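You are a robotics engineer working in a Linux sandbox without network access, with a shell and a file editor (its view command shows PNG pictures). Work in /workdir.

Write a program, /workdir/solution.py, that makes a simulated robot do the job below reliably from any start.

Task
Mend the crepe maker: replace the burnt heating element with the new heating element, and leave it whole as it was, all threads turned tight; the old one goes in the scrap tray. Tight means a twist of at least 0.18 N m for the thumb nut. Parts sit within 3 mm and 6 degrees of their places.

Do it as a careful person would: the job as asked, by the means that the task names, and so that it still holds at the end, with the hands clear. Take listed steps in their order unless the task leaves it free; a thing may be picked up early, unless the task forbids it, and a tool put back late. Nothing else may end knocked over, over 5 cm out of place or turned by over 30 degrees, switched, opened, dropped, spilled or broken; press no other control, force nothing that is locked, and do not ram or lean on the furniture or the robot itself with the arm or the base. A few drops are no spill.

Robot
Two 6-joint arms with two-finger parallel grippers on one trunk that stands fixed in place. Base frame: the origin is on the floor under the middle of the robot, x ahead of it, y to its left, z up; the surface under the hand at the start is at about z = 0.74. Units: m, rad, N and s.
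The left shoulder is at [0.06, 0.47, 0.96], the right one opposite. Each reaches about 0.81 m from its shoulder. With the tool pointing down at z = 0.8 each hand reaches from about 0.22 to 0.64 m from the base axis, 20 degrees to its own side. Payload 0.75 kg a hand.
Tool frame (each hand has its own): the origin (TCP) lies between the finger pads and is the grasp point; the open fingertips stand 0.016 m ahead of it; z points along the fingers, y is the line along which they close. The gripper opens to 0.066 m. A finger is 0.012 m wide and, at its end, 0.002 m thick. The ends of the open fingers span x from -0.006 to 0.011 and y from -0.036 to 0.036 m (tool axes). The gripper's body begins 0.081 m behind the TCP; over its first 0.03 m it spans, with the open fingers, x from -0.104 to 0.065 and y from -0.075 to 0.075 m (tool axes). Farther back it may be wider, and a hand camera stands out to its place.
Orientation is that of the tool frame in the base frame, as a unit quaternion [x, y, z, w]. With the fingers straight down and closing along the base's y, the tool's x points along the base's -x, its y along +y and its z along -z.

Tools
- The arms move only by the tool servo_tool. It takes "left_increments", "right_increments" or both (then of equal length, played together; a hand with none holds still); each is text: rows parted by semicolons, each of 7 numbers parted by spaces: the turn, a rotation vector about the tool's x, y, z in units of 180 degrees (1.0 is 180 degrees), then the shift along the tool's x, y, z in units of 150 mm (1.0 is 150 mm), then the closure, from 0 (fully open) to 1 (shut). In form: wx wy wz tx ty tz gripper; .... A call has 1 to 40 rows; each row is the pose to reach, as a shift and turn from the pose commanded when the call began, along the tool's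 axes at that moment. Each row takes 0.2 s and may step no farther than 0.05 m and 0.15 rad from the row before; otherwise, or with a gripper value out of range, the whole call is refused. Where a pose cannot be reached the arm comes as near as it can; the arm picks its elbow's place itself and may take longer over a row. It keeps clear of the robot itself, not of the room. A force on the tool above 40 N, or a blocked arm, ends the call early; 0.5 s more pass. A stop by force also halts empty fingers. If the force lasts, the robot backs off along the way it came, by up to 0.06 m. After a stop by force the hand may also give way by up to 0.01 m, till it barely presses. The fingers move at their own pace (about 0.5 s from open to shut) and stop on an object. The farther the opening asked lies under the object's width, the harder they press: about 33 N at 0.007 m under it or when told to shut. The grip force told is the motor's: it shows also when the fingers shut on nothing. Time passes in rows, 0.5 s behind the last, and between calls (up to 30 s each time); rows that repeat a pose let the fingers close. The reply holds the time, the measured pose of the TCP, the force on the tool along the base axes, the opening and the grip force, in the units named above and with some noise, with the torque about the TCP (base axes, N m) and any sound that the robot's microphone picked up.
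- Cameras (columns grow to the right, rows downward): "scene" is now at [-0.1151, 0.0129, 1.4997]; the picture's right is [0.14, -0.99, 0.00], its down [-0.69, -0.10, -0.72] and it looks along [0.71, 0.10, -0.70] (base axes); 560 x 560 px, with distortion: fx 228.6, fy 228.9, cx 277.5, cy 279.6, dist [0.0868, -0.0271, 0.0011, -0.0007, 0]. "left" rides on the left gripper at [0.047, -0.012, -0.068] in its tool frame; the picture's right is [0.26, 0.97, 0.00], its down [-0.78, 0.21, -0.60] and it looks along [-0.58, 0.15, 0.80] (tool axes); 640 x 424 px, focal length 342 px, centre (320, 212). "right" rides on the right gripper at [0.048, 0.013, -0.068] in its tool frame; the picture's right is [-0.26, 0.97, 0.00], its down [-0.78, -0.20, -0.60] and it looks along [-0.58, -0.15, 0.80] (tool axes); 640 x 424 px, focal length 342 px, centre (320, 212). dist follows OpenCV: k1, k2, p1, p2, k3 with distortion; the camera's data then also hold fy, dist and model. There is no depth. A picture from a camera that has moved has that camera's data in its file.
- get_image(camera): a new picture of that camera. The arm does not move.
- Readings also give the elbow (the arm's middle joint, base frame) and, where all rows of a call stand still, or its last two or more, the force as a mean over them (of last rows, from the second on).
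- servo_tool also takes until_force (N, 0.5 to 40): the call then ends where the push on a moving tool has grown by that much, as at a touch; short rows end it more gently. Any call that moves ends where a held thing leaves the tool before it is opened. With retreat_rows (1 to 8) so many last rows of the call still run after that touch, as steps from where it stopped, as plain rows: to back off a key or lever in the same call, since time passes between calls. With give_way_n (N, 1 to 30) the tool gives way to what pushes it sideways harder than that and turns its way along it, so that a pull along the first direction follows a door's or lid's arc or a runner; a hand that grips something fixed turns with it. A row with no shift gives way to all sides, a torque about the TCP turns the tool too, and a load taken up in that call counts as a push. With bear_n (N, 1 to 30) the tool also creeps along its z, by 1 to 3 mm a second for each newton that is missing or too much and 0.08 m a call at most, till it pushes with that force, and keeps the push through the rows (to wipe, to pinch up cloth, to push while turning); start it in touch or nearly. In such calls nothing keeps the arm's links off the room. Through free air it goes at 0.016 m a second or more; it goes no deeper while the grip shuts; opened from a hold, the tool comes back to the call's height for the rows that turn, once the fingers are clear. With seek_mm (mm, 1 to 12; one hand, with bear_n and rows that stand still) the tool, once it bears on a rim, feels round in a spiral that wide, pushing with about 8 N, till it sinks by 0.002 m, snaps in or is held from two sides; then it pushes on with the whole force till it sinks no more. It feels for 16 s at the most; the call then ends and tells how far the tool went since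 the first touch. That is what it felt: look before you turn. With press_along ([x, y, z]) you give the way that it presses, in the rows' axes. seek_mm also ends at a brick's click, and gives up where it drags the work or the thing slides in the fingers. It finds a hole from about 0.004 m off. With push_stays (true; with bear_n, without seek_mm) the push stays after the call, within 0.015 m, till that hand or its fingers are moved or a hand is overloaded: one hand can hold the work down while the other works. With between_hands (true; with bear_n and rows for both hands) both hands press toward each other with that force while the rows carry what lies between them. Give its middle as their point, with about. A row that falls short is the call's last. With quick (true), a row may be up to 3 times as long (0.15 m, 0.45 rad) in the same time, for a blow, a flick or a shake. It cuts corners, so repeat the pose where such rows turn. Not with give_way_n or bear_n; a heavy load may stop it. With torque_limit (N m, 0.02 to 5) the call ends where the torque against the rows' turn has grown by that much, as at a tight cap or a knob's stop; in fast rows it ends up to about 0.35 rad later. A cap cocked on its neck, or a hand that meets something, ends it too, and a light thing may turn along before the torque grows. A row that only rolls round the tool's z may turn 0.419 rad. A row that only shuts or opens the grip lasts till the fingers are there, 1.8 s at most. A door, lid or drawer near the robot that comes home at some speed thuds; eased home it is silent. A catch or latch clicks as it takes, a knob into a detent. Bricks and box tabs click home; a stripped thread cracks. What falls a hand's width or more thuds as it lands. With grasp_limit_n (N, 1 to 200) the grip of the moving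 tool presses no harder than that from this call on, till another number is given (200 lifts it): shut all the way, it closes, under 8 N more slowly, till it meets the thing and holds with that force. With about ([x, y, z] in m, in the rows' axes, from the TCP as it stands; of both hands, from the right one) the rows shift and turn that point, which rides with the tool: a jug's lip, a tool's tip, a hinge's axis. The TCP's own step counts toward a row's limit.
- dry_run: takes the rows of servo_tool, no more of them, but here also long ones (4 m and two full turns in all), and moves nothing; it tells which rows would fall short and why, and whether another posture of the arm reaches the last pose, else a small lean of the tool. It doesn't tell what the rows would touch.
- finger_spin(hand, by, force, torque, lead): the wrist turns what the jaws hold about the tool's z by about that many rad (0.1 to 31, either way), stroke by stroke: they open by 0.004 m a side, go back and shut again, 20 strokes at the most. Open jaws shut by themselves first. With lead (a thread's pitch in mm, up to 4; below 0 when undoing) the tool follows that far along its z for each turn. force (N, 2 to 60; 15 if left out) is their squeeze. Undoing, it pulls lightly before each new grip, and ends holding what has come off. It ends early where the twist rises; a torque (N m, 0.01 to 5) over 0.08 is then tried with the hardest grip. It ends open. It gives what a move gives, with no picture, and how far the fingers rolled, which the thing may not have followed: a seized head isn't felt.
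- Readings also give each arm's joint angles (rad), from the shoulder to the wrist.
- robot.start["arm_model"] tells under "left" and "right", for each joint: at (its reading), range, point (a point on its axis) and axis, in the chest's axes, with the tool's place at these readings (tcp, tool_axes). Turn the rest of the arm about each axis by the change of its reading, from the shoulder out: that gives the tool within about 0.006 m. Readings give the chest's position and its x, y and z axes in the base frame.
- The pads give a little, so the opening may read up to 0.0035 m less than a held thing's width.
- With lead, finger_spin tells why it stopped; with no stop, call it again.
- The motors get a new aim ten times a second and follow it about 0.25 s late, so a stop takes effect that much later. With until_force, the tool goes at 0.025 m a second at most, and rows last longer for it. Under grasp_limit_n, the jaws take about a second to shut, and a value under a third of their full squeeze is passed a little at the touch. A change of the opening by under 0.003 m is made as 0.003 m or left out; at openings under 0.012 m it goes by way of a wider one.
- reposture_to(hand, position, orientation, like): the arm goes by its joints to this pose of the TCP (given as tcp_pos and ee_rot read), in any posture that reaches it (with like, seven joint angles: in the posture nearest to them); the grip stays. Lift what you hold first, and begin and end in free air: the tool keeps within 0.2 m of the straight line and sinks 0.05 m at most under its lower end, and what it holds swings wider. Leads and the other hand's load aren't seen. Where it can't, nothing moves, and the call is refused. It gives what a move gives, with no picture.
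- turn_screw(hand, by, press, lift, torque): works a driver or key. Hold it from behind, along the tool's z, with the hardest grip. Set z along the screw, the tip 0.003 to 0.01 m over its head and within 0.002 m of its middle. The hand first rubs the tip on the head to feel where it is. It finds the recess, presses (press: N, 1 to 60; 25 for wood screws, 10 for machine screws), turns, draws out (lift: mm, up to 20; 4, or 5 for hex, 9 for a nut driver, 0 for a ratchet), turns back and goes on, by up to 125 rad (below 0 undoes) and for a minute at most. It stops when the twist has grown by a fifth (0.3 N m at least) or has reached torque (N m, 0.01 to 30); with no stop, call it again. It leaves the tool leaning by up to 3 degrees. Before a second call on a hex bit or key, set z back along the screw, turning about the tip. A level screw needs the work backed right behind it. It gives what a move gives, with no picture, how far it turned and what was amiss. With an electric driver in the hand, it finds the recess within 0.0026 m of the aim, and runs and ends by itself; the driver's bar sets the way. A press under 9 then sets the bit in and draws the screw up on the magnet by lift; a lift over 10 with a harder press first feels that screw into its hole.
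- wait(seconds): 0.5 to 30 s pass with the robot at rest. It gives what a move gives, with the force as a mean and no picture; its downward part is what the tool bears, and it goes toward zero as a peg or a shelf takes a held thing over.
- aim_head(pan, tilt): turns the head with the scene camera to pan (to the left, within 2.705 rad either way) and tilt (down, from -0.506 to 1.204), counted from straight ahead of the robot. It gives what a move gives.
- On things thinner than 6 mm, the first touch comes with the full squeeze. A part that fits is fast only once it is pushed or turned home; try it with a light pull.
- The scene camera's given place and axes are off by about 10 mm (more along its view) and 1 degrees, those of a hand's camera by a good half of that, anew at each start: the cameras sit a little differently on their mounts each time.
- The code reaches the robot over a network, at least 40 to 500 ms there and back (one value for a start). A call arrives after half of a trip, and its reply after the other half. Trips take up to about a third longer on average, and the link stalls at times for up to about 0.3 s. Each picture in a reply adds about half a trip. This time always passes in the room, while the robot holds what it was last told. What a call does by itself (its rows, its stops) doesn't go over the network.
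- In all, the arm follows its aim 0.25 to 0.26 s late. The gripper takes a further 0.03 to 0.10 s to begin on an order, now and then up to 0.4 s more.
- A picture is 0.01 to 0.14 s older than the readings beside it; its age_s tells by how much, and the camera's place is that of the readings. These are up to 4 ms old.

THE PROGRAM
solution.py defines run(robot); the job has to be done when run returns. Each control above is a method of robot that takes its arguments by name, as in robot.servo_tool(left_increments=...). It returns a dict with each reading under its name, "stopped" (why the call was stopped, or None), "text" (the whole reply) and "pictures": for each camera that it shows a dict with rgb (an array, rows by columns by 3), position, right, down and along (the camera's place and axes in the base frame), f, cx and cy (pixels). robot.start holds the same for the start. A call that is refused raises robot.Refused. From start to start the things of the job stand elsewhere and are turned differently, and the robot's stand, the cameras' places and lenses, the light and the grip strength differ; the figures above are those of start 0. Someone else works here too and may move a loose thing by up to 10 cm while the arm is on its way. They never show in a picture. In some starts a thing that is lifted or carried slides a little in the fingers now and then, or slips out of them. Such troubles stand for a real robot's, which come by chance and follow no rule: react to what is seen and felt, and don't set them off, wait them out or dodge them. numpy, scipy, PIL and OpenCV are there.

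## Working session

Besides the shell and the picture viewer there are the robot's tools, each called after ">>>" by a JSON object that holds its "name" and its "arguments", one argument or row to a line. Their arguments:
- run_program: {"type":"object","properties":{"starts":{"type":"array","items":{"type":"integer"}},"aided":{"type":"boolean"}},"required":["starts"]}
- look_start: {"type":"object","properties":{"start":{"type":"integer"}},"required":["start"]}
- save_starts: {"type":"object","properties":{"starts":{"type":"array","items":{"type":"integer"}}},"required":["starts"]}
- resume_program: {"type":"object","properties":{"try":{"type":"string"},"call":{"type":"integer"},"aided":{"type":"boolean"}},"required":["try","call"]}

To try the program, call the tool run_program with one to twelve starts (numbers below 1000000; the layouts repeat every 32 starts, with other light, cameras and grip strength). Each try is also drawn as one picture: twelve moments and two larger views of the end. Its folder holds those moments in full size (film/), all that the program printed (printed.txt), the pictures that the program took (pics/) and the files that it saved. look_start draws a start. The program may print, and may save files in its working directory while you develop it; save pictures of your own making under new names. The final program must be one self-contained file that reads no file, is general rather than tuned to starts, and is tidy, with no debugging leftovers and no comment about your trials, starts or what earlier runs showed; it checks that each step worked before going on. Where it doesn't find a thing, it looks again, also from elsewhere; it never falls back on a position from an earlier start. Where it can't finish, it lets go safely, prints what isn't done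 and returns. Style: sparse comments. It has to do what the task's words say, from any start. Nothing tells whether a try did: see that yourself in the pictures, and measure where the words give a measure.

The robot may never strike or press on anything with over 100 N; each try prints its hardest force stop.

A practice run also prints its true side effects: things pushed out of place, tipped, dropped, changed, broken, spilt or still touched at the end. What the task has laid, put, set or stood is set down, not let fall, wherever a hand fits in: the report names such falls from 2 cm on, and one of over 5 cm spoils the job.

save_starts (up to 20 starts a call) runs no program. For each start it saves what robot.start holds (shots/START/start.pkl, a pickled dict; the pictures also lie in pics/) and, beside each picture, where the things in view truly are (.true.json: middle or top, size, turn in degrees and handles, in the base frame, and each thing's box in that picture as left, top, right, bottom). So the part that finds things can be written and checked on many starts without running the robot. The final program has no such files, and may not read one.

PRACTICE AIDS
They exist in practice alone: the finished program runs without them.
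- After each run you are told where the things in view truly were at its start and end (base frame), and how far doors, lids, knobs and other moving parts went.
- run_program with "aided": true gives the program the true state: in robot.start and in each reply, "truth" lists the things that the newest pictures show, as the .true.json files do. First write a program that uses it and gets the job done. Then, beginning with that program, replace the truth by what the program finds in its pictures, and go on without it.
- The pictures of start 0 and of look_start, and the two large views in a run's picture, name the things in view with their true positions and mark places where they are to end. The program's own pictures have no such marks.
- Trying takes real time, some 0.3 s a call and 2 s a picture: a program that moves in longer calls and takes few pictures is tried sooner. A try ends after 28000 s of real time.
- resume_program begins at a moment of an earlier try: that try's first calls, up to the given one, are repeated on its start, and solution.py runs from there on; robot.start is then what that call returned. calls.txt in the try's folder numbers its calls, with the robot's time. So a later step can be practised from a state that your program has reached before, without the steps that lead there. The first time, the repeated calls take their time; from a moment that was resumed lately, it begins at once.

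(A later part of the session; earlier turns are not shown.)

```bash
cd /workdir; cat dev/src/60*
```

```text
# ---------------------------------------------------------------- taking and putting

LEANS = (0.4, 0.55, 0.72, 0.1)
ALONG_BAR = (0, 0.03, -0.03, 0.065, -0.065)
SWIVEL, RIM = np.array([(0, -80, 12.5), (0, 72, 4.2)]) * MM


class Handling(Looking):
    hemmed_in = None

    def attach(self, arm, part, pose):
        arm.load, arm.carried, arm.span = part, inv(arm.camera(arm.q)) @ pose, arm.opening
        part.fitted = False

    def take(self, arm, part, grip, spare=1.0):
        """Grips a part, in its seat or where it lies, at the tool pose grip in the part's frame."""
        self.alone(arm)
        arm.grip = closure(opening_for(max(part.span(grip), 0.018), spare))
        arm.swing(part.pose @ grip @ up(-0.042), CLEAR)
        for last in (False, False, True):
            pic = self.see(arm, need=part.fitted)
            if part.fitted:
                part.pose = self.seat(part)
            if not self.spot(arm, pic, part, *((TRACKED, 18) if part.fitted else (LYING, 40))):
                self.lose(part, 'where it was')
            miss = twist(inv(part.pose @ grip) @ arm.pose)
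            if last or (norm(miss[:2]) < 0.006 and norm(miss[3:]) < 0.12):
                break
            arm.line(part.pose @ grip @ up(-0.038))
        part.astray = not part.fitted
        arm.approach(part.pose @ grip)
        arm.fingers(0)
        if not arm.holds(part.span(grip)):
            raise Trouble('the fingers missed the %s' % part.name)
        self.attach(arm, part, part.pose)

    def lift(self, arm, height=0.03):
        arm.line(up(height) @ arm.pose, step=0.012)
        self.see(arm)

    def take_up(self, arm, part, grip, spare):
        """Takes and lifts a part that lies loose; one that sits badly in the fingers is set back."""
        self.take(arm, part, grip, spare)
        self.lift(arm)
        x, _, z = apply(inv(arm.pose) @ arm.load_pose @ grip, PAD) - PAD
        if abs(x) > 0.013 or z > 0.002 + 0.28 * part.size[2]:
            self.let_go(arm)
            raise Trouble('the %s sat badly in the fingers' % part.name)

    def carry(self, arm, P):
        """Swings the load to the pose P, high enough to pass over the maker."""
        hang = max(arm.placing(Q)[2, 3] - arm.load.shape.cloud(Q)[:, 2].min() for Q in (arm.load_pose, P))
        arm.swing(arm.placing(P), max(CLEAR, TABLE + 0.14 + hang))

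    def release(self, arm):
        part = arm.load
        part.pose, part.astray, arm.load = arm.load_pose, True, None
        arm.fingers(opening_for(arm.opening))
        arm.line(arm.pose @ up(-0.035))

    def put(self, arm, place):
        part = arm.load
        self.carry(arm, up(0.016) @ place)
        if arm.read('force')[2] > 14:
            raise Trouble('the %s has come down on something' % part.name)
        self.see(arm)
        arm.line(arm.placing(up(0.0005) @ place), step=0.006, free=False)
        self.release(arm)
        if tilt_of(place) < 0.01 and self.spot(arm, arm.look(), part, guess=place):
            part.pose = part.on_top(part.pose)

    def lay(self, arm, places):
        """Puts what a hand holds down at the first of the places that it reaches."""
        grip = inv(arm.load_pose) @ arm.pose
        for spare, place in ((s, P) for s in (0.8, 0.2) for P in places):
            over = self.holdable(arm, arm.load, up(0.005) @ place, grip, spare)
            if over is not None:
                return self.put(arm, up(-0.005) @ over)
        raise Trouble('there is no place within reach for the %s' % arm.load.name)

    def let_go(self, *arms):
        """Lowers what the hands hold till it is borne, wherever that is, and opens them."""
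        goals = {arm: arm.pose for arm in arms}
        for _ in range(35):
            if min(apply(arm.pose, PAD)[2] for arm in arms) < TABLE + 0.008:
                break
            goals = {arm: up(-0.007) @ T for arm, T in goals.items()}
            if not all(arm.reaches(T, spare=-0.3) for arm, T in goals.items()):
                break
            self.rig.play({arm: arm.path([T]) for arm, T in goals.items()})
            if any((arm.pose - T)[2, 3] > (0.005 if arm.read('force')[2] > 10 else 0.015) for arm, T in goals.items()):
                break
        self.rig.ease(*arms)
        for arm in arms:
            self.release(arm)

    def pick(self, arm, part, grips, spare):
        """Takes a part from where it lies with the first of the grips that the arm can use."""
        for grip in grips:
            pose = self.holdable(arm, part, part.pose, grip, spare)
            if pose is not None:
                part.pose = pose
                self.take_up(arm, part, grip, 2 * spare)
                return True
        return False

    def transfer(self, part, places):
        """Brings a part to one of the places or, where no grip serves at both ends, a stage nearer."""
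        for spare in (1.0, 0.3):
            grips = {arm: [G for G in part.grips if any(self.grips_at(arm, part, P, [G], spare) for P in places)]
                     for arm in self.arms}
            for arm in self.arms:
                if self.pick(arm, part, grips[arm], spare):
                    return self.lay(arm, places)
            for giver, taker in ((a, b) for a in self.arms for b in self.arms if grips[b]):
                if self.hand_over(part, giver, taker, grips[taker], spare):
                    return
        self.resettle(part, places[0], self.pinches(part))

    def tray_places(self):
        """Poses of an element that lies flat in the tray, those nearest to its middle first."""
        if self.tray.astray:
            self.search(self.tray)
        shifts = sorted(((x, y, 0.004) for x in (0, -0.012, 0.012) for y in (0, -0.012, 0.012)), key=norm)
        return [self.tray.pose @ tf(shift) @ rz(yaw) @ tf((0, 0.006, 0))
                for shift in shifts for yaw in np.arange(24) * np.pi / 12]

    def plate_top(self):
        """Poses of an element that lies on the fitted plate, clear of the nuts, its block toward the right hand."""
        top = self.seat(self.plate) @ up(0.0425)
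        return [top @ rz(angle * DEG) @ tf(shift * X) @ rz(np.pi / 2)
                for shift in (0.012, 0.03) for angle in (-30, -45, 30, 45, -60, -75)]

    def hand_over(self, part, giver, taker, wanted, spare):
        """Lays a part where the taker can use one of the grips that it wants: on the plate if the table has no room.
        A giver that needs another grip for that first turns the part."""
        usable = self.grips_at(giver, part, part.pose, None, spare)
        near = part.pose[:2, 3] if giver is taker else (self.table.low[0] + 0.13, -0.06)
        yaws = np.array([-90, -120, 180, -150, -60, 150, -30, 90, 120, 0][:10 // len(part.turns) or 1]) * DEG
        gap, overhang = 0.01 + 0.01 * spare, 0.02 * (spare < 0.5)
        places = list(self.free_places(part.foot, near, yaws, self.footprints(part), gap, overhang, 0.25))
        last_resort = part.shape is ELEMENT and self.plate.fitted and giver is not taker and spare < 0.5
        aloft = [P for P in self.plate_top() if last_resort and self.grips_at(taker, part, P, wanted, spare + 0.4)]
        for P in places + aloft if usable else ():
            grips = self.grips_at(giver, part, P, usable, spare + 0.2)
            if grips and self.grips_at(taker, part, P, wanted, spare + 0.4):
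                self.pick(giver, part, grips, spare)
                self.lay(giver, [P])
                return True
        needed = [G for G in part.grips if any(self.grips_at(giver, part, P, [G], spare + 0.2) for P in aloft)]
        return bool(usable and needed) and self.hand_over(part, giver, giver, needed, spare)

    def stow(self, part):
        """Sees to it that a part lies at its park."""
        for _ in range(6):
            self.ready(part)
            misses = [norm(apply(part.pose @ turn - part.park, part.foot)).max() for turn in part.turns]
            if min(misses) < 0.025 and self.grips_at(self.left, part, part.pose, part.upright, 0.1):
                return
            self.plan_parks(part)
            self.transfer(part, [part.park])
        raise Trouble('the %s cannot be laid aside' % part.name)

    # parts that have fallen

    def ready(self, part):
        """Finds a part that has gone astray, and sets it upright if it has tumbled."""
        for _ in range(6):
            if part.astray:
                self.search(part)
            if not part.tumbled(part.pose):
                return
            if part.shape is not ELEMENT:
                self.resettle(part, part.park, self.turnings(part, part.pose), self.pinches(part))
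            elif not self.turn_over(part):
                self.resettle(part, part.park, self.pinches(part))
        raise Trouble('the %s cannot be set upright' % part.name)

    def turnings(self, part, pose):
        """Ways to turn a tumbled part a stage toward upright: its pose, the grip, and the attitude to let it go in."""
        if part.shape is ELEMENT:
            return [(pose, ry(np.pi) @ tips(SWIVEL * (1, 1, -1), np.pi / 2, 0.7) @ up(0.006), rx(-1.22))]
        if part is self.bar:
            return [(pose, tf(part.middle) @ rx(-np.pi / 2) @ tips((x, 0, 0), yaw, pitch), rx(0.84))
                    for x in ALONG_BAR for pitch in (0, 0.3, -0.3, 0.6) for yaw in (0, np.pi)]
        tilt = tilt_of(pose)
        excess = tilt - np.pi / 2 * (tilt > 2)
        leans = [(a, b) for a in LEANS for b in LEANS if -0.1 < excess - a - b < 0.33]
        return [(P, tf(part.middle) @ ry(-tilt) @ T @ up(0.003 * (tilt < 2)), ry(tilt - before - after))
                for before, after in sorted(leans, key=lambda ab: abs(excess - sum(ab))) for P in part.variants(pose)
                for T in (tips((0, 0, 0), 0, -before), tips((0, 0, 0), np.pi, before))]

    def pinches(self, part):
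        """Ways to get a part out of a tight place, from any side, and to set it down the same way up."""
        frames = [(P, flat(*apply(P, part.heart + shift * X), np.arctan2(-x, y)) @ rx(np.arcsin(z)))
                  for shift in (ALONG_BAR if part is self.bar else [0]) for P in part.variants(part.pose)
                  for x, y, z in P[:3, :3].T[part.size < (0.03 if part.tumbled(P) else 0.05)] if abs(z) < 0.75]
        if part.shape is NUT and len(frames) < 6:
            frames += [(frames[0][0], flat(*part.centre, yaw)) for yaw in np.arange(12) * np.pi / 12]
        return [(P, inv(P) @ frame @ rx(roll) @ tips((0, 0, 0), yaw, pitch) @ up(0.0025), part.rest(P))
                for roll in (0, 0.3, -0.3) for pitch in (0, 0.35, -0.35, 0.7, -0.7, 1.0)
                for P, frame in frames for yaw in (0, np.pi)]

    def handy(self, part, pose, spare):
        """Whether a part that lies at this pose can be taken on from there."""
        if not part.tumbled(pose):
            return any(self.grips_at(arm, part, pose, None, spare) for arm in self.arms)
        return any(self.can(arm, P @ grip, spare, self.things(part), opening_for(part.span(grip)))
                   for P, grip, _ in self.turnings(part, pose)[:24] for arm in self.arms)

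    def open_places(self, part, goal, gap, overhang):
        """A choice of free places all over the table, most of them near the goal."""
        yaws = np.arange(12) * np.pi / 6
        places = list(self.free_places(part.foot, goal[:2, 3], yaws, self.footprints(part), gap, overhang, 0.9))
        return [places[int(k)] for k in np.geomspace(1, len(places), 300) - 1] if places else []

    def turn_over(self, part):
        """Takes an element that lies on its back by the ends of its block, and stands it aslant on its rim.
        The block swivels between the fingers as the hand comes down."""
        pose, grip, _ = self.turnings(part, part.pose)[0]
        things, opening, way = self.things(part), opening_for(part.span(grip)), []
        for slant, pitch in ((70, 70), (58, 70), (45, 64), (30, 52), (15, 40), (0, 28)):
            S = tf((0, 0.0004 * slant, 0)) @ tf(RIM) @ rx(-slant * DEG) @ tf(-RIM)
            way.append(tips(apply(S, SWIVEL), -np.pi / 2, -pitch * DEG) @ up(0.006))
        for arm, spare in ((arm, spare) for spare in (0.7, 0.25) for arm in self.arms):
            if not self.can(arm, pose @ grip, spare, things, opening):
                continue
            for P in self.open_places(part, part.park, 0.02, -0.02):
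                if all(self.can(arm, P @ T, spare, things, opening) for T in way) and self.handy(part, P, spare):
                    self.take_up(arm, part, grip, spare)
                    self.carry(arm, up(0.02) @ P @ way[0] @ inv(arm.pose) @ arm.load_pose)
                    say('turn over', mmdeg(P), arm.q)
                    arm.line(*(up(0.002) @ P @ T for T in way[1:]), step=0.012, free=False)
                    arm.carried = inv(arm.camera(arm.q)) @ P
                    say('turned', arm.read('force'), arm.opening)
                    self.let_go(arm)
                    return True
        return False

    def resettle(self, part, goal, *choices):
        """Takes a part in the first of the ways that will do, and sets it down in the open, toward a goal."""
        things = self.things(part)
        leeways = (0.7, 0.02, -0.02), (0.25, 0.02, -0.02), (0.1, 0.008, 0.02 * (part.shape is not NUT))
        for ways, (spare, gap, overhang) in ((ways, leeway) for ways in choices for leeway in leeways):
            places = self.open_places(part, goal, gap, overhang)
            for arm, (pose, grip, attitude) in ((arm, way) for arm in self.arms for way in ways):
                if not self.can(arm, pose @ grip, spare, things, opening_for(max(part.span(grip), 0.018), spare)):
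                    continue
                opening = opening_for(part.span(grip))
                held, rest = part.grounded(attitude), part.grounded(part.rest(attitude))
                held = up(MM + np.clip(-apply(held @ grip, finger_points(opening))[:, 2].min(), 0, 0.007)) @ held
                for P in places:
                    if (self.can(arm, P @ held @ grip, spare + 0.2, things, opening)
                            and self.handy(part, P @ rest, spare + 0.3)):
                        part.pose = pose
                        self.take_up(arm, part, grip, spare)
                        return self.put(arm, P @ held)
        self.hemmed_in, part.astray = part, True
        raise Trouble('the %s is out of reach' % part.name)


# ---------------------------------------------------------------- fitting parts over pins

class Fitting(Handling):
    """holes names, for each arm at work, the point of the load that has to pass over a pin."""

    def borne(self, holes):
        """The pose of a load that is held by one hand or by two."""
        if len(holes) == 1:
            return next(iter(holes)).load_pose
        a, b = (apply(arm.load_pose, holes[arm]) for arm in self.arms)
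        x = unit(b - a)
        P = flat(*(a + b) / 2, np.arctan2(x[1], x[0])) @ ry(-np.arcsin(x[2]))
        return P @ tf(-sum(holes.values()) / 2)

    def bring(self, holes, *places, step=0.006, free=True):
        P, way = self.borne(holes), []
        for A, B in zip((P,) + places, places):
            move = twist(inv(A) @ B)
            n = int(max(norm(move[:3]) / step, norm(move[3:]) / 0.05)) + 1
            way += [blend(A, B, k / n) @ inv(P) for k in range(1, n + 1)]
        self.rig.move({arm: arm.checked([arm.solve(D @ arm.pose) for D in way]) for arm in holes}, free)

    def offset(self, arm, hole):
        """How far a hole of the load is from its place, along the maker's axes."""
        return apply(inv(self.seat(arm.load)) @ arm.load_pose, hole) - hole

    def shoulder_step(self, arm, hole, height):
        """The step of the shoulder alone that lowers a hole to a height over its place."""
        depth = max(0.0, self.offset(arm, hole)[2] - height)
        return np.eye(6)[1] * arm.joint_steps(apply(arm.load_pose, hole), -depth * Z)[1]

    def sink(self, holes, height):
        self.rig.move({arm: arm.nudged(self.shoulder_step(arm, hole, height)) for arm, hole in holes.items()})
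        for arm in holes:
            self.see(arm)
        log('sunk', [np.round((self.offset(arm, hole)) * 1e3, 1) for arm, hole in holes.items()], [arm.read('force') for arm in holes])
        return max(self.offset(arm, hole)[2] for arm, hole in holes.items())

    def aim_at(self, holes, mouth, oriented):
        """Hovers just over the pins' tips, and turns the wrists till the shoulders need only sink."""
        for _ in range(5):
            for arm in holes:
                self.see(arm, need=True)
            misses = {arm: mouth * Z - self.offset(arm, hole) for arm, hole in holes.items()}
            along, steps = np.mean([miss[0] for miss in misses.values()]), {}
            for arm, hole in holes.items():
                shift = self.rig.anchor[:3, :3] @ (along, *misses[arm][1:])
                turn = wrap(yaw_of(self.rig.anchor) - yaw_of(arm.load_pose)) if oriented else None
                step = arm.joint_steps(apply(arm.load_pose, hole), shift, turn)
                step[1] *= 1 + 2 * MM / shift[2] if shift[2] < -3.2 * MM else 0
                steps[arm] = step * (np.abs(step) > [1, 0, 1, 2.2e-3, 2.2e-3, 5e-3])
            log('aim', [np.round(m * 1e3, 1) for m in misses.values()], [np.round(s * 1e3, 1) for s in steps.values()])
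            if not np.any(list(steps.values())):
                return
            self.rig.move({arm: arm.nudged(step) for arm, step in steps.items()})

    def feel_round(self, holes, radius, oriented):
        """Circles with the wrists while the load bears on the pins."""
        t = np.arange(1, 19) / 18
        spiral = np.c_[np.cos(16 * t), np.sin(16 * t), 0 * t, np.sin(11 * t) / 0.09] * (radius * t)[:, None]
        path, aims = np.vstack([spiral, np.zeros(4)]), {}
        for arm, hole in holes.items():
            start, point = arm.joints_of(arm.aim), apply(arm.load_pose, hole)
            steps = [arm.joint_steps(point, p[:3], p[3] if oriented else None) * (0, 0, 0, 1, 1, 1) for p in path]
            aims[arm] = [forward(arm.side, start + step) for step in steps]
        self.rig.move(aims)

    def slip_on(self, holes, mouth, oriented=False, deep=False):
        """Lowers the load till its holes have passed the tips of their pins, at the height mouth over its seat."""
        part = next(iter(holes)).load

        def passes(depth):
            return (self.sink(holes, mouth - depth) < mouth - 0.002
                    and (not deep or self.sink(holes, mouth - 0.011) < mouth - 0.006))

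        for attempt in range(4):
            seat = self.seat(part)
            if part.shape is NUT:
                seat = flat(*seat[:3, 3], yaw_of(self.borne(holes)))
            self.bring(holes, up(mouth + 0.008) @ seat, free=attempt == 0)
            self.aim_at(holes, mouth, oriented)
            if passes(0.005):
                return
            self.feel_round(holes, (3 + attempt) * MM, oriented)
            if passes(0.0035):
                return
        raise Trouble('the %s does not go on' % part.name)

    def offer(self, part, seat, mouth):
        """Carries a part with the left hand to over its pins."""
        arm = self.left
        self.ready(part)
        grips = [G for G in part.upright if self.can(arm, seat @ G, 0.5)]
        if not self.pick(arm, part, grips, 0.3):
            self.stow(part)
            if not self.pick(arm, part, grips, 0.1):
                raise Trouble('the %s is out of reach' % part.name)
        self.carry(arm, up(mouth + 0.02) @ seat)
        self.see(arm, need=True)
        if tilt_of(inv(arm.load_pose) @ arm.pose) < np.pi - 0.12:
            raise Trouble('the %s is askew in the fingers' % part.name)

    def leave_seated(self, arm):
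        part = arm.load
        self.rig.ease(arm)
        self.release(arm)
        part.fitted, part.astray = True, False
        self.check_seated(arm, part)

    def check_seated(self, arm, part):
        pic = self.see(arm)
        seat, M, back = self.seat(part), self.rig.anchor, inv(pic.pose)
        fit = refine(pic, part.shape, back @ seat, 0.3 * TRACKED, [(HOUSING, back @ M)])
        if fit.share < 0.97:
            fit = find(pic, part.shape, seat, TRACKED * (1, 1, 1, 3, 3, 3), [(HOUSING, M)])
        P = inv(seat) @ pic.pose @ fit.T
        spot = part.spot * (-arm.side, 1, 1)
        say('seated', part.name, '%.2f' % fit.share, mmdeg(P), np.round((apply(P, spot) - spot) * 1e3, 1))
        miss = apply(P, spot) - spot
        if fit.share < 0.55 or norm(miss[:2]) > 0.005 or not -0.005 < miss[2] < 0.0035 or norm(rotvec(P)) > 8 * DEG:
            part.pose = pic.pose @ fit.T
            self.lose(part, 'down in its seat')

    def look_up(self, part):
        """Finds a part that has gone astray, which may have dropped into its seat."""
        if part.astray:
            self.search(part)
            x, y, z = apply(inv(self.seat(part)) @ part.pose, part.middle) - part.middle
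            height = 0.017 if part.shape is NUT else 0.003
            part.fitted = np.hypot(x, y) < 0.005 and abs(z) < height and tilt_of(part.pose) < 0.15
```

```bash
cd /workdir/dev; cat t42.py; python3 t42.py 030; ls ../runs | tail -14
```

```text
from t35 import *
import glob,sys
ims=[]
for d in sorted(glob.glob('/workdir/runs/%s_*'%sys.argv[1])):
    run=os.path.basename(d); names=sorted(f[:-4] for f in os.listdir(d+'/pics') if f.endswith('png'))
    rights=[i for i,n in enumerate(names) if 'right' in n]
    gaps=[(a,b) for a,b in zip(rights,rights[1:]) if b-a>40]
    a,b=gaps[0]; 
    print(run,[(names[a],names[b]) for a,b in gaps])
    im=np.ascontiguousarray(raw(run,names[b-1])['rgb'][...,::-1]); im=cv2.resize(im,None,fx=.75,fy=.75)
    cv2.putText(im,run[4:]+' '+names[b-1],(5,18),0,.55,(0,255,255),2); ims.append(im)
cv2.imwrite('/tmp/a.png',mont(ims,3))
030_start321 [('189_right', '396_right')]
030_start322 [('183_right', '386_right')]
030_start327 [('211_right', '417_right'), ('468_right', '706_right')]
030_start329 [('204_right', '420_right')]
030_start332 [('190_right', '400_right')]
030_start333 [('222_right', '423_right')]
030_start336 [('207_right', '423_right'), ('481_right', '622_right')]
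030_start342 [('184_right', '405_right')]
030_start345 [('180_right', '440_right')]
030_start347 [('203_right', '414_right')]
030_start349 [('186_right', '394_right')]
030_start350 [('184_right', '392_right')]
029_start316
029_start318
030_start321
030_start322
030_start327
030_start329
030_start332
030_start333
030_start336
030_start342
030_start345
030_start347
030_start349
030_start350
```

```bash
cd /workdir; cat dev/src/65* dev/src/70* dev/src/90*
```

```text
# ---------------------------------------------------------------- the thumb nuts

ROLL_END = 2.85
PERCH, STUD_TIP = 6 * MM, 14 * MM
ASTRIDE = 0.04


def rolled(A, angle, shift=0.0):
    n = int(abs(angle) / 0.415) + 1
    return [up(shift * k / n) @ A @ rz(angle * k / n) for k in range(1, n + 1)]


class Nuts(Fitting):
    def over(self, nut, roll, lift=0.0):
        """The left hand upright round a nut, its last joint at roll."""
        T = tips(apply(nut.pose, nut.spot) + lift * Z)
        return T @ tf(PAD) @ rz(self.left.solve(T)[5] - roll) @ tf(-PAD)

    def straddle(self, nut, roll):
        arm = self.left
        self.alone(arm)
        nut.pose = self.seat(nut)
        arm.grip = closure(ASTRIDE)
        arm.swing(self.over(nut, roll, 0.026), CLEAR)
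        pic = self.see(arm)
        if not self.spot(arm, pic, nut, TRACKED * (2, 2, 2, 1, 1, 1), 40, self.seat(nut)):
            self.lose(nut, 'on its stud')
        arm.line(self.over(nut, roll), step=0.012)

    def centre(self, nut, roll):
        """Brings the open fingers round a nut, and tells how far it stands over its seat."""
        arm = self.left
        if abs(arm.q[5] - roll) > 0.5 or arm.opening < ASTRIDE - 0.005:
            arm.fingers(ASTRIDE)
            self.straddle(nut, roll)
        if not self.spot(arm, arm.look(), nut, TRACKED * (1.5, 1.5, 1.5, 1, 1, 1)):
            self.lose(nut, 'on its stud')
        for _ in range(3):
            if np.all(np.abs(apply(inv(arm.pose) @ nut.pose, nut.spot) - PAD) < [0.002, 0.003, 0.002]):
                break
            arm.line(self.over(nut, roll))
        log('risen %.1f' % ((nut.pose - self.seat(nut))[2, 3] * 1e3))
        return (nut.pose - self.seat(nut))[2, 3]

    def on_axis(self, nut):
        """The command that puts the hand's axis on the nut's."""
        return tf((nut.pose - self.left.pose)[:3, 3] * (1, 1, 0)) @ self.left.read_pose()

    def stroke(self, nut, angle, back=True):
        """Shuts the fingers and turns; then opens them and turns back."""
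        A = self.on_axis(nut)
        steps = [0.0, A] + rolled(A, angle, 0.001 if angle < 0 else -0.002)
        nut.pose = up(-angle / (2 * np.pi) * 0.9 * MM) @ nut.pose
        return self.rig.play({self.left: steps + ([ASTRIDE] + rolled(steps[-1], -angle) if back else [])})

    def turn_back(self, angle):
        self.rig.play({self.left: [ASTRIDE] + rolled(self.left.aim, angle)})

    def unscrew(self, nut):
        arm = self.left
        self.straddle(nut, -ROLL_END)
        for count in range(16):
            risen = self.centre(nut, -ROLL_END)
            nearly = count >= 6 or (risen > 5.5 * MM and count > 0)
            if not self.stroke(nut, -2 * ROLL_END, back=not nearly) or not nearly:
                continue
            if arm.holds(nut.width):
                arm.line(up(0.007) @ arm.pose, free=False)
                say('lift', count, arm.read('force'))
                if arm.read('force')[2] > -9:
                    self.attach(arm, nut, tf(apply(arm.pose, PAD) - nut.spot))
                    return self.lift(arm)
                self.rig.ease(arm)
            self.turn_back(2 * ROLL_END)
        raise Trouble('the %s does not come off' % nut.name)

    def perch(self, nut):
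        """Sets a nut on its stud, the camera looking across the maker."""
        arm, inward = self.left, -np.sign(nut.seat[0, 3])
        self.offer(nut, self.seat(nut) @ rz(np.pi / 2 - 0.8 * inward if inward else 0.8), STUD_TIP)
        self.slip_on({arm: ORIGIN}, STUD_TIP)
        self.sink({arm: ORIGIN}, PERCH - MM)
        nut.pose, nut.fitted, nut.astray, arm.load = tf(arm.load_pose[:3, 3]), True, False, None
        self.rig.ease(arm)
        self.turn_back(arm.q[5] - ROLL_END)

    def wind(self, nut):
        """A slow stroke; where it meets resistance, twists on as hard as the grip allows and tells the torque."""
        arm, A = self.left, self.on_axis(nut)
        self.rig.play({arm: [0.0, A]})
        turns = [up(-0.001) @ A @ rz(2 * ROLL_END * k / 30) for k in range(1, 31)]
        if self.rig.play({arm: turns}, torque_limit=0.12):
            self.turn_back(-2 * ROLL_END)
            return 0.0
        torque = 0.0
        while torque < 0.45 and arm.holds(nut.width) and len(turns) > 26 and arm.q[5] > -ROLL_END:
            self.rig.play({arm: [arm.aim @ rz(0.05)]})
            torque, turns = max(torque, arm.read('wrist_torque')[2]), turns[1:]
        self.turn_back(arm.q[5] - ROLL_END)
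        return torque

    def tighten(self, nut):
        torque = 0.0
        for count in range(16):
            risen = self.centre(nut, ROLL_END)
            if risen < -4 * MM:
                nut.pose, nut.fitted = nut.pose @ FLIP[NUT], False
                raise Trouble('the %s is upside down' % nut.name)
            friction = min(abs(self.left.read('wrist_torque')[2]), 0.14) if count else 0.14
            if torque > friction + 0.22 and risen < 2.2 * MM:
                say('tight', nut.name, count, torque, friction, '%.1f' % (risen * 1e3))
                return self.left.line(up(0.035) @ self.left.pose)
            if risen > 1.5 * MM and count < 7:
                self.stroke(nut, 2 * ROLL_END)
            else:
                torque = self.wind(nut)
        raise Trouble('the %s does not get tight' % nut.name)


# ---------------------------------------------------------------- the job

EAR = 0.13
PLUG_MOUTH, BAR_MOUTHS, PLATE_MOUTH = 11 * MM, (23.5 * MM, 11.5 * MM), 19.5 * MM
OVER_STUDS = 0.07


def ears(M):
    return apply(M, [(-EAR, 0, 0), (EAR, 0, 0)])


def towed(M, g, goal):
    """The poses that the maker takes while its ear on the side g is drawn straight to goal."""
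    ear, tail, way = apply(M, (g * EAR, 0, 0)), apply(M, (-g * 0.2, 0, 0)), []
    for p in np.linspace(ear, goal, int(norm(goal - ear) / 0.012) + 2)[1:]:
        ahead = unit(p - tail)
        tail = p - (0.2 + EAR) * ahead
        way.append(flat(*(p - EAR * ahead), np.arctan2(g * ahead[1], g * ahead[0])))
    return way


class Job(Nuts):
    def prepare(self):
        for arm in self.arms:
            arm.grip = 0.0
        self.rig.move({arm: arm.route(down((0.36, 0.42 * arm.side, 0.97))) for arm in self.arms}, free=True)
        for arm in self.arms:
            for x, y in ((0.3, 0.3), (0.34, 0.55), (0.25, 0.45)):
                if arm.find_mount():
                    break
                arm.swing(down((x, y * arm.side, 0.97), 0.6 * arm.side))
            else:
                raise Trouble('the %s camera does not show its fingers' % arm.name)
        self.find_maker()
        self.home = self.rig.anchor
        self.survey(self.new, self.tray)

    # sliding the maker

    def tow_plan(self, goal, futile, shortest, spare):
        """Which hand is to take which ear, how, and where to draw it, to bring the maker nearer to goal."""
        M = self.rig.anchor
        room = self.room_beside(self.footprints()[1:])
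        least = min(room[cells(apply(P, MAKER_FOOT))].min() for P in (M, goal))
        misses = dict(zip((-1, 1), ears(goal) - ears(M)))
        for share, g in ((s, g) for s in (1, 0.7, 0.4) for g in sorted(misses, key=lambda g: -norm(misses[g]))):
            end = apply(M, (g * EAR, 0, 0)) + share * misses[g]
            way = towed(M, g, end)
            foot = np.array([apply(P, MAKER_FOOT) for P in way])
            if (norm(share * misses[g]) < shortest or room[cells(foot)].min() < min(least - 0.004, 0.008)
                    or not self.table.over(foot, 0.05).all()):
                continue
            for pitch, arm in ((p, arm) for p in np.arange(0, 0.65, 0.1) for arm in self.arms):
                x = g * (EAR - 0.012 * pitch * (g != arm.side))
                grip = tips((x, 0, 0.106), np.pi * (arm.side < 0), pitch) @ up(0.007)
                first, last = M @ grip, way[-1] @ grip
                if (arm, g) not in futile and arm.reaches(first, raised(first), last, raised(last), spare=spare):
                    return arm, g, grip, end
        return None

    def haul(self, arm, way):
        """Follows a way against the maker's friction, pulling harder while the hand stays short of its end."""
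        ahead = unit((way[-1] - arm.pose)[:2, 3])
        pull = np.r_[min(16, 0.025 / (ahead @ arm.compliance() @ ahead)) * ahead, 3]
        joints = [arm.braced(T, pull * min(1, k / 4)) for k, T in enumerate(way + way[-1:] * 2, 1)]
        for _ in range(4):
            going = self.rig.play({arm: arm.checked(joints)})
            short = (way[-1] - arm.pose)[:2, 3]
            say('tow', arm.name, np.round(pull, 1), np.round(short * 1e3), arm.read('force'), arm.opening)
            if not going or short @ ahead < 0.007 or norm(np.array(arm.read('force'))) > 33:
                return
            more = np.r_[np.linalg.solve(arm.compliance(), short), 0]
            more *= min(1, 8 / norm(more))
            joints, pull = [arm.braced(way[-1], pull + more * t) for t in (0.3, 0.6, 0.85, 1)], pull + more

    def tow(self, arm, g, grip, end):
        self.alone(arm)
        arm.grip = closure(0.056)
        arm.swing(self.rig.anchor @ grip @ up(-0.045), CLEAR)
        self.see(arm, need=True)
        M = self.rig.anchor
        arm.approach(M @ grip)
        arm.fingers(0)
        if not arm.holds(0.0355):
            raise Trouble('the fingers missed the ear of the plate')
        self.haul(arm, [up(0.002) @ P @ grip for P in towed(M, g, end)])
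        self.rig.ease(arm)
        arm.fingers(0.056)
        self.rig.set_anchor(towed(M, g, np.r_[apply(arm.pose, PAD)[:2], TABLE])[-1])
        arm.line(arm.pose @ up(-0.045))
        target = apply(self.rig.anchor, (0.06 * g, 0, 0.1))
        if not (self.face(arm, target, 0.27) and self.see(arm, moved=True).maker_seen):
            self.find_maker()

    def off_by(self, goal):
        return norm(ears(goal) - ears(self.rig.anchor)).max()

    def slide(self, goal, good_enough):
        futile = []
        for _ in range(7):
            log('slide', mmdeg(self.rig.anchor), mmdeg(goal))
            if good_enough():
                return
            plans = (self.tow_plan(goal, futile, shortest, spare)
                     for shortest in (max(0.014, 0.3 * self.off_by(goal)), 0.014) for spare in (0.7, 0.35))
            plan, before = next(filter(None, plans), None), self.rig.anchor
            if plan is None:
                return
            self.tow(*plan)
            if self.off_by(before) < 0.008:
                futile.append(plan[:2])

    def draw_near(self):
        """Slides the maker to where the left hand reaches all of it from above and both hands reach its handles."""
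        if not self.workable(self.rig.anchor, 0.8):
            bench = self.bench()
            if bench is None:
                raise Trouble('there is no room to work on the maker')
            self.slide(bench, lambda: self.off_by(bench) < 0.06 and self.workable(self.rig.anchor, 0.8))
            self.survey()
        self.plan_parks()
        for distance, turn in ((0.3, 0.0), (0.2, 0.5)):
            if self.face(self.right, apply(self.rig.anchor, (0.1, 0, 0.1)), distance, turn):
                self.see(self.right)

    def make_room(self, part):
        """Slides the maker away from a part that lies too close to it to be taken."""
        M = self.rig.anchor
        x, y, z = apply(inv(M), part.centre)
        way = -np.sign(x) * X if abs(x) - 0.03 > abs(y) else -np.sign(y) * Y
        goal = M @ tf(0.045 * way)
        if self.plate.fitted and z < 0.08 and max(abs(x), abs(y)) < 0.26:
            self.slide(goal, lambda: self.off_by(goal) < 0.02)

    def slide_back(self):
        self.slide(self.home, lambda: self.off_by(self.home) < 0.024)
        if self.off_by(self.home) >= 0.05:
            raise Trouble('the maker is not back where it stood')

    # the plate

    @property
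    def holes(self):
        return {arm: np.array([-arm.side * EAR, 0, 0.031]) for arm in self.arms}

    def handle_grips(self, other_end):
        """For each hand, how it can hold the plate both where it is and at the other end, or None."""
        plate = self.plate
        if plate.astray:
            self.search(plate)
            self.rest(*self.arms)
        if plate.fitted:
            plate.pose = self.seat(plate)
        plate.pose = plate.pose @ rz(np.pi * (plate.pose[1, 0] > 0))
        options = {arm: [self.handle_grip(arm, plate.pose, other_end, spare=s) for s in (1.0, 0.6, 0.2)]
                   for arm in self.arms}
        return {arm: next((G for G in options[arm] if G is not None), None) for arm in self.arms[::-1]}

    def drag_plate(self):
        """Slides the plate over the table to its park, with whichever hand reaches it."""
        plate = self.plate
        for arm, grip in self.handle_grips(plate.park).items():
            if grip is not None:
                self.take(arm, plate, grip)
                over = up(max(0.0, plate.pose[2, 3] - TABLE) + MM) @ plate.park
                arm.line(arm.placing(over), step=0.01)
                return self.let_go(arm)
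        raise Trouble('the plate is out of reach')

    def take_plate(self, other_end):
        """Takes the plate by both handles, each hand after its own look."""
        plate, seen = self.plate, {}
        if any(grip is None for grip in self.handle_grips(other_end).values()) and not plate.fitted:
            self.drag_plate()
        for arm, grip in self.handle_grips(other_end).items():
            if grip is None:
                raise Trouble('a handle of the plate is out of reach')
            arm.grip = 0.0
            over = plate.pose @ grip @ up(-0.035)
            arm.swing(over @ up(-0.035 * arm.reaches(over @ up(-0.035))), CLEAR)
            for hover in (arm.line, arm.settle):
                pic = self.see(arm, need=plate.fitted)
                if plate.fitted:
                    plate.pose = self.seat(plate)
                elif not self.spot(arm, pic, plate, reach=40):
                    self.lose(plate, 'where it was')
                hover(plate.pose @ grip @ up(-0.021))
            arm.approach(plate.pose @ grip)
            seen[arm] = plate.pose
        self.rig.play({arm: [0.0] for arm in self.arms})
        if not all(arm.holds(plate.width) for arm in self.arms):
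            raise Trouble('the fingers missed a handle of the plate')
        for arm in self.arms:
            self.attach(arm, plate, seen[arm])

    def carry_plate(self, place, hover):
        """Lifts the plate over the studs, carries it and brings it down to hover over a place."""
        P, top = self.borne(self.holes), self.seat(self.plate)[2, 3] + OVER_STUDS
        if P[2, 3] < top - 0.01:
            self.bring(self.holes, up(0.022) @ P)
        for Q, step in ((flat(*P[:2, 3], top, yaw_of(P)), 0.018), (flat(*place[:2, 3], top, yaw_of(place)), 0.022),
                        (up(hover) @ place, 0.018)):
            self.bring(self.holes, Q, step=step)
            for arm in self.arms:
                self.see(arm)
            log('plate', mmdeg(self.borne(self.holes)), [arm.read('force') for arm in self.arms])

    def leave_plate(self, place):
        self.bring(self.holes, up(-0.002) @ place, free=False)
        self.plate.pose = self.borne(self.holes)
        log('plate down', mmdeg(inv(place) @ self.plate.pose), [arm.read('force') for arm in self.arms])
        self.rig.ease(*self.arms)
        for arm in self.arms:
            arm.load = None
        self.rig.play({arm: [OPEN] for arm in self.arms})
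        self.rig.move({arm: arm.path([arm.pose @ up(-0.04)]) for arm in self.arms}, free=True)

    def park_plate(self):
        plate = self.plate
        self.carry_plate(plate.park, 0.014)
        self.leave_plate(plate.park)
        plate.astray = not self.spot(self.left, self.left.look(), plate)

    def plate_off(self):
        if self.plate.fitted and not self.workable(self.rig.anchor, 0.4):
            self.draw_near()
        self.take_plate(self.plate.park)
        self.park_plate()

    def plate_on(self):
        plate = self.plate
        self.take_plate(self.seat(plate))
        self.carry_plate(self.seat(plate), PLATE_MOUTH + 0.022)
        self.slip_on(self.holes, PLATE_MOUTH, deep=True)
        self.leave_plate(self.seat(plate))
        plate.fitted, plate.astray = True, False
        for arm in self.arms:
            self.check_seated(arm, plate)

    # the inside

    def remove(self, part):
        """Takes a part out of the maker and lays it aside."""
        arm = self.left
        self.look_up(part)
        if part.fitted:
            self.plan_parks()
            if part.shape is NUT:
                self.unscrew(part)
            else:
                part.pose = self.seat(part)
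                self.take(arm, part, part.grips[0])
                if part is self.old:
                    self.unplug()
                arm.line(up(0.03) @ arm.pose, step=0.008, free=False)
                self.lift(arm, 0.02)
            self.lay(arm, [part.park])
        self.stow(part)

    def unplug(self):
        arm, P = self.left, self.left.pose
        for force in (12, 20, 28, 36, 44, 52):
            self.rig.move({arm: [blend(arm.aim, arm.pressing(P, force * Z), t) for t in (0.5, 1)]})
            say('pull', force, arm.read('force'), np.round((arm.pose - P)[:3, 3] * 1e3, 1))
            if (arm.pose - P)[2, 3] > 0.005:
                return
        raise Trouble('the burnt element does not come out')

    def plug_in(self):
        arm, new = self.left, self.new
        self.offer(new, self.seat(new), PLUG_MOUTH + 0.01)
        self.slip_on({arm: new.spot}, PLUG_MOUTH, oriented=True)
        P, gap = arm.placing(self.seat(new)), np.inf
        for force in (8, 16, 24, 30, 35):
            self.rig.play({arm: [blend(arm.aim, arm.pressing(P, -force * Z), t) for t in (0.33, 0.66, 1)]})
            self.see(arm)
            say('push', force, arm.read('force'), np.round(self.offset(arm, new.spot) * 1e3, 1), extra(self.rig.now))
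            before, gap = gap, self.offset(arm, new.spot)[2]
            if force > 20 and before - 0.7 * MM < gap < 3.5 * MM:
                return self.leave_seated(arm)
        raise Trouble('the new element does not go home')

    def bar_on(self):
        arm, bar = self.left, self.bar
        self.offer(bar, self.seat(bar), BAR_MOUTHS[0])
        for mouth in BAR_MOUTHS:
            self.slip_on({arm: ORIGIN}, mouth, oriented=True)
        self.bring({arm: ORIGIN}, up(-MM) @ self.seat(bar), free=False)
        self.leave_seated(arm)

    def screw_on(self, nut):
        self.look_up(nut)
        if not nut.fitted:
            self.perch(nut)
        self.tighten(nut)

    def scrap(self):
        for _ in range(5):
            self.search(self.tray)
            self.ready(self.old)
            inside = apply(inv(self.tray.pose) @ self.old.pose, np.vstack([hoops(76), patch(20, -88, -62)]))
            say('in tray', np.abs(inside).max(0))
            if np.all(np.abs(inside) < (0.109, 0.109, 0.016)):
                return
            self.transfer(self.old, self.tray_places())
        raise Trouble('the burnt element does not lie inside the tray')

    def steps(self):
        left, right, inner = self.nuts
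        return [('find the maker and the parts', self.prepare),
                ('draw the maker within reach', self.draw_near),
                ('lay the new element ready', lambda: self.stow(self.new)),
                ('take the left thumb nut off', lambda: self.remove(left)),
                ('take the right thumb nut off', lambda: self.remove(right)),
                ('lift the plate off', self.plate_off),
                ('take the inner thumb nut off', lambda: self.remove(inner)),
                ('take the clamp bar off', lambda: self.remove(self.bar)),
                ('pull the burnt element out', lambda: self.remove(self.old)),
                ('plug the new element in', self.plug_in),
                ('put the clamp bar back', self.bar_on),
                ('screw the inner thumb nut tight', lambda: self.screw_on(inner)),
                ('put the plate back', self.plate_on),
                ('screw the left thumb nut tight', lambda: self.screw_on(left)),
                ('screw the right thumb nut tight', lambda: self.screw_on(right)),
                ('lay the burnt element in the scrap tray', self.scrap),
                ('slide the maker back', self.slide_back)]

    # mishaps

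    def set_down(self, arms):
        """Puts what the hands hold down at its park or, failing that, where it is."""
        part = arms[0].load
        try:
            if len(arms) == 2:
                return self.park_plate()
            if part is not self.plate:
                if arms[0].pose[2, 3] < CLEAR - 0.03:
                    self.lift(arms[0])
                P = arms[0].load_pose
                taken = self.footprints() + [apply(P, part.foot)]
                free = self.free_places(part.foot, P[:2, 3], np.arange(6) * np.pi / 3, taken, 0.015)
                return self.lay(arms[0], [part.park] * int(norm((P - part.park)[:2, 3]) > 0.04) + list(free)[:300:3])
        except Trouble as trouble:
            print(trouble)
        if any(arm.load for arm in arms):
            self.let_go(*(arm for arm in arms if arm.load))

    def clear_hands(self):
        """Stops pressing, sets down what is held, and lifts the hands clear."""
        self.rig.ease(*self.arms)
        for arm in self.arms:
            if not arm.load and arm.grip == 1 and arm.opening > 0.004:
                arm.fingers(arm.opening + 0.014)
            if not arm.load and arm.pose[2, 3] < CLEAR - 0.01:
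                back = arm.pose @ up(-0.03 * arm.reaches(arm.pose @ up(-0.03)))
                self.rig.play({arm: arm.path([back, arm.above(back, CLEAR)])})
        holders = [arm for arm in self.arms if arm.load]
        if holders:
            self.set_down(holders)

    def recover(self):
        self.clear_hands()
        part, self.hemmed_in = self.hemmed_in, None
        if part:
            self.make_room(part)
        if self.maker_missed:
            self.find_maker()
            if self.plate.fitted and self.old.fitted:
                self.draw_near()

    def retire(self):
        self.clear_hands()
        self.rest(*self.arms)


def run(robot):
    job = Job(robot)

    def attempt(name, step, tries):
        for count in range(tries):
            try:
                if count:
                    job.recover()
                step()
                return True
            except (Trouble, ValueError, robot.Refused) as trouble:
                print('%s: %s' % (name, trouble))
        return False

    steps = job.steps()
    while steps and attempt(*steps[0], tries=6):
        steps.pop(0)
    undone = [name for name, _ in steps]
    if not attempt('take the hands away', job.retire, tries=3):
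        undone.append('take the hands away')
    print('Not done: ' + '; '.join(undone) if undone else 'Done.')
```

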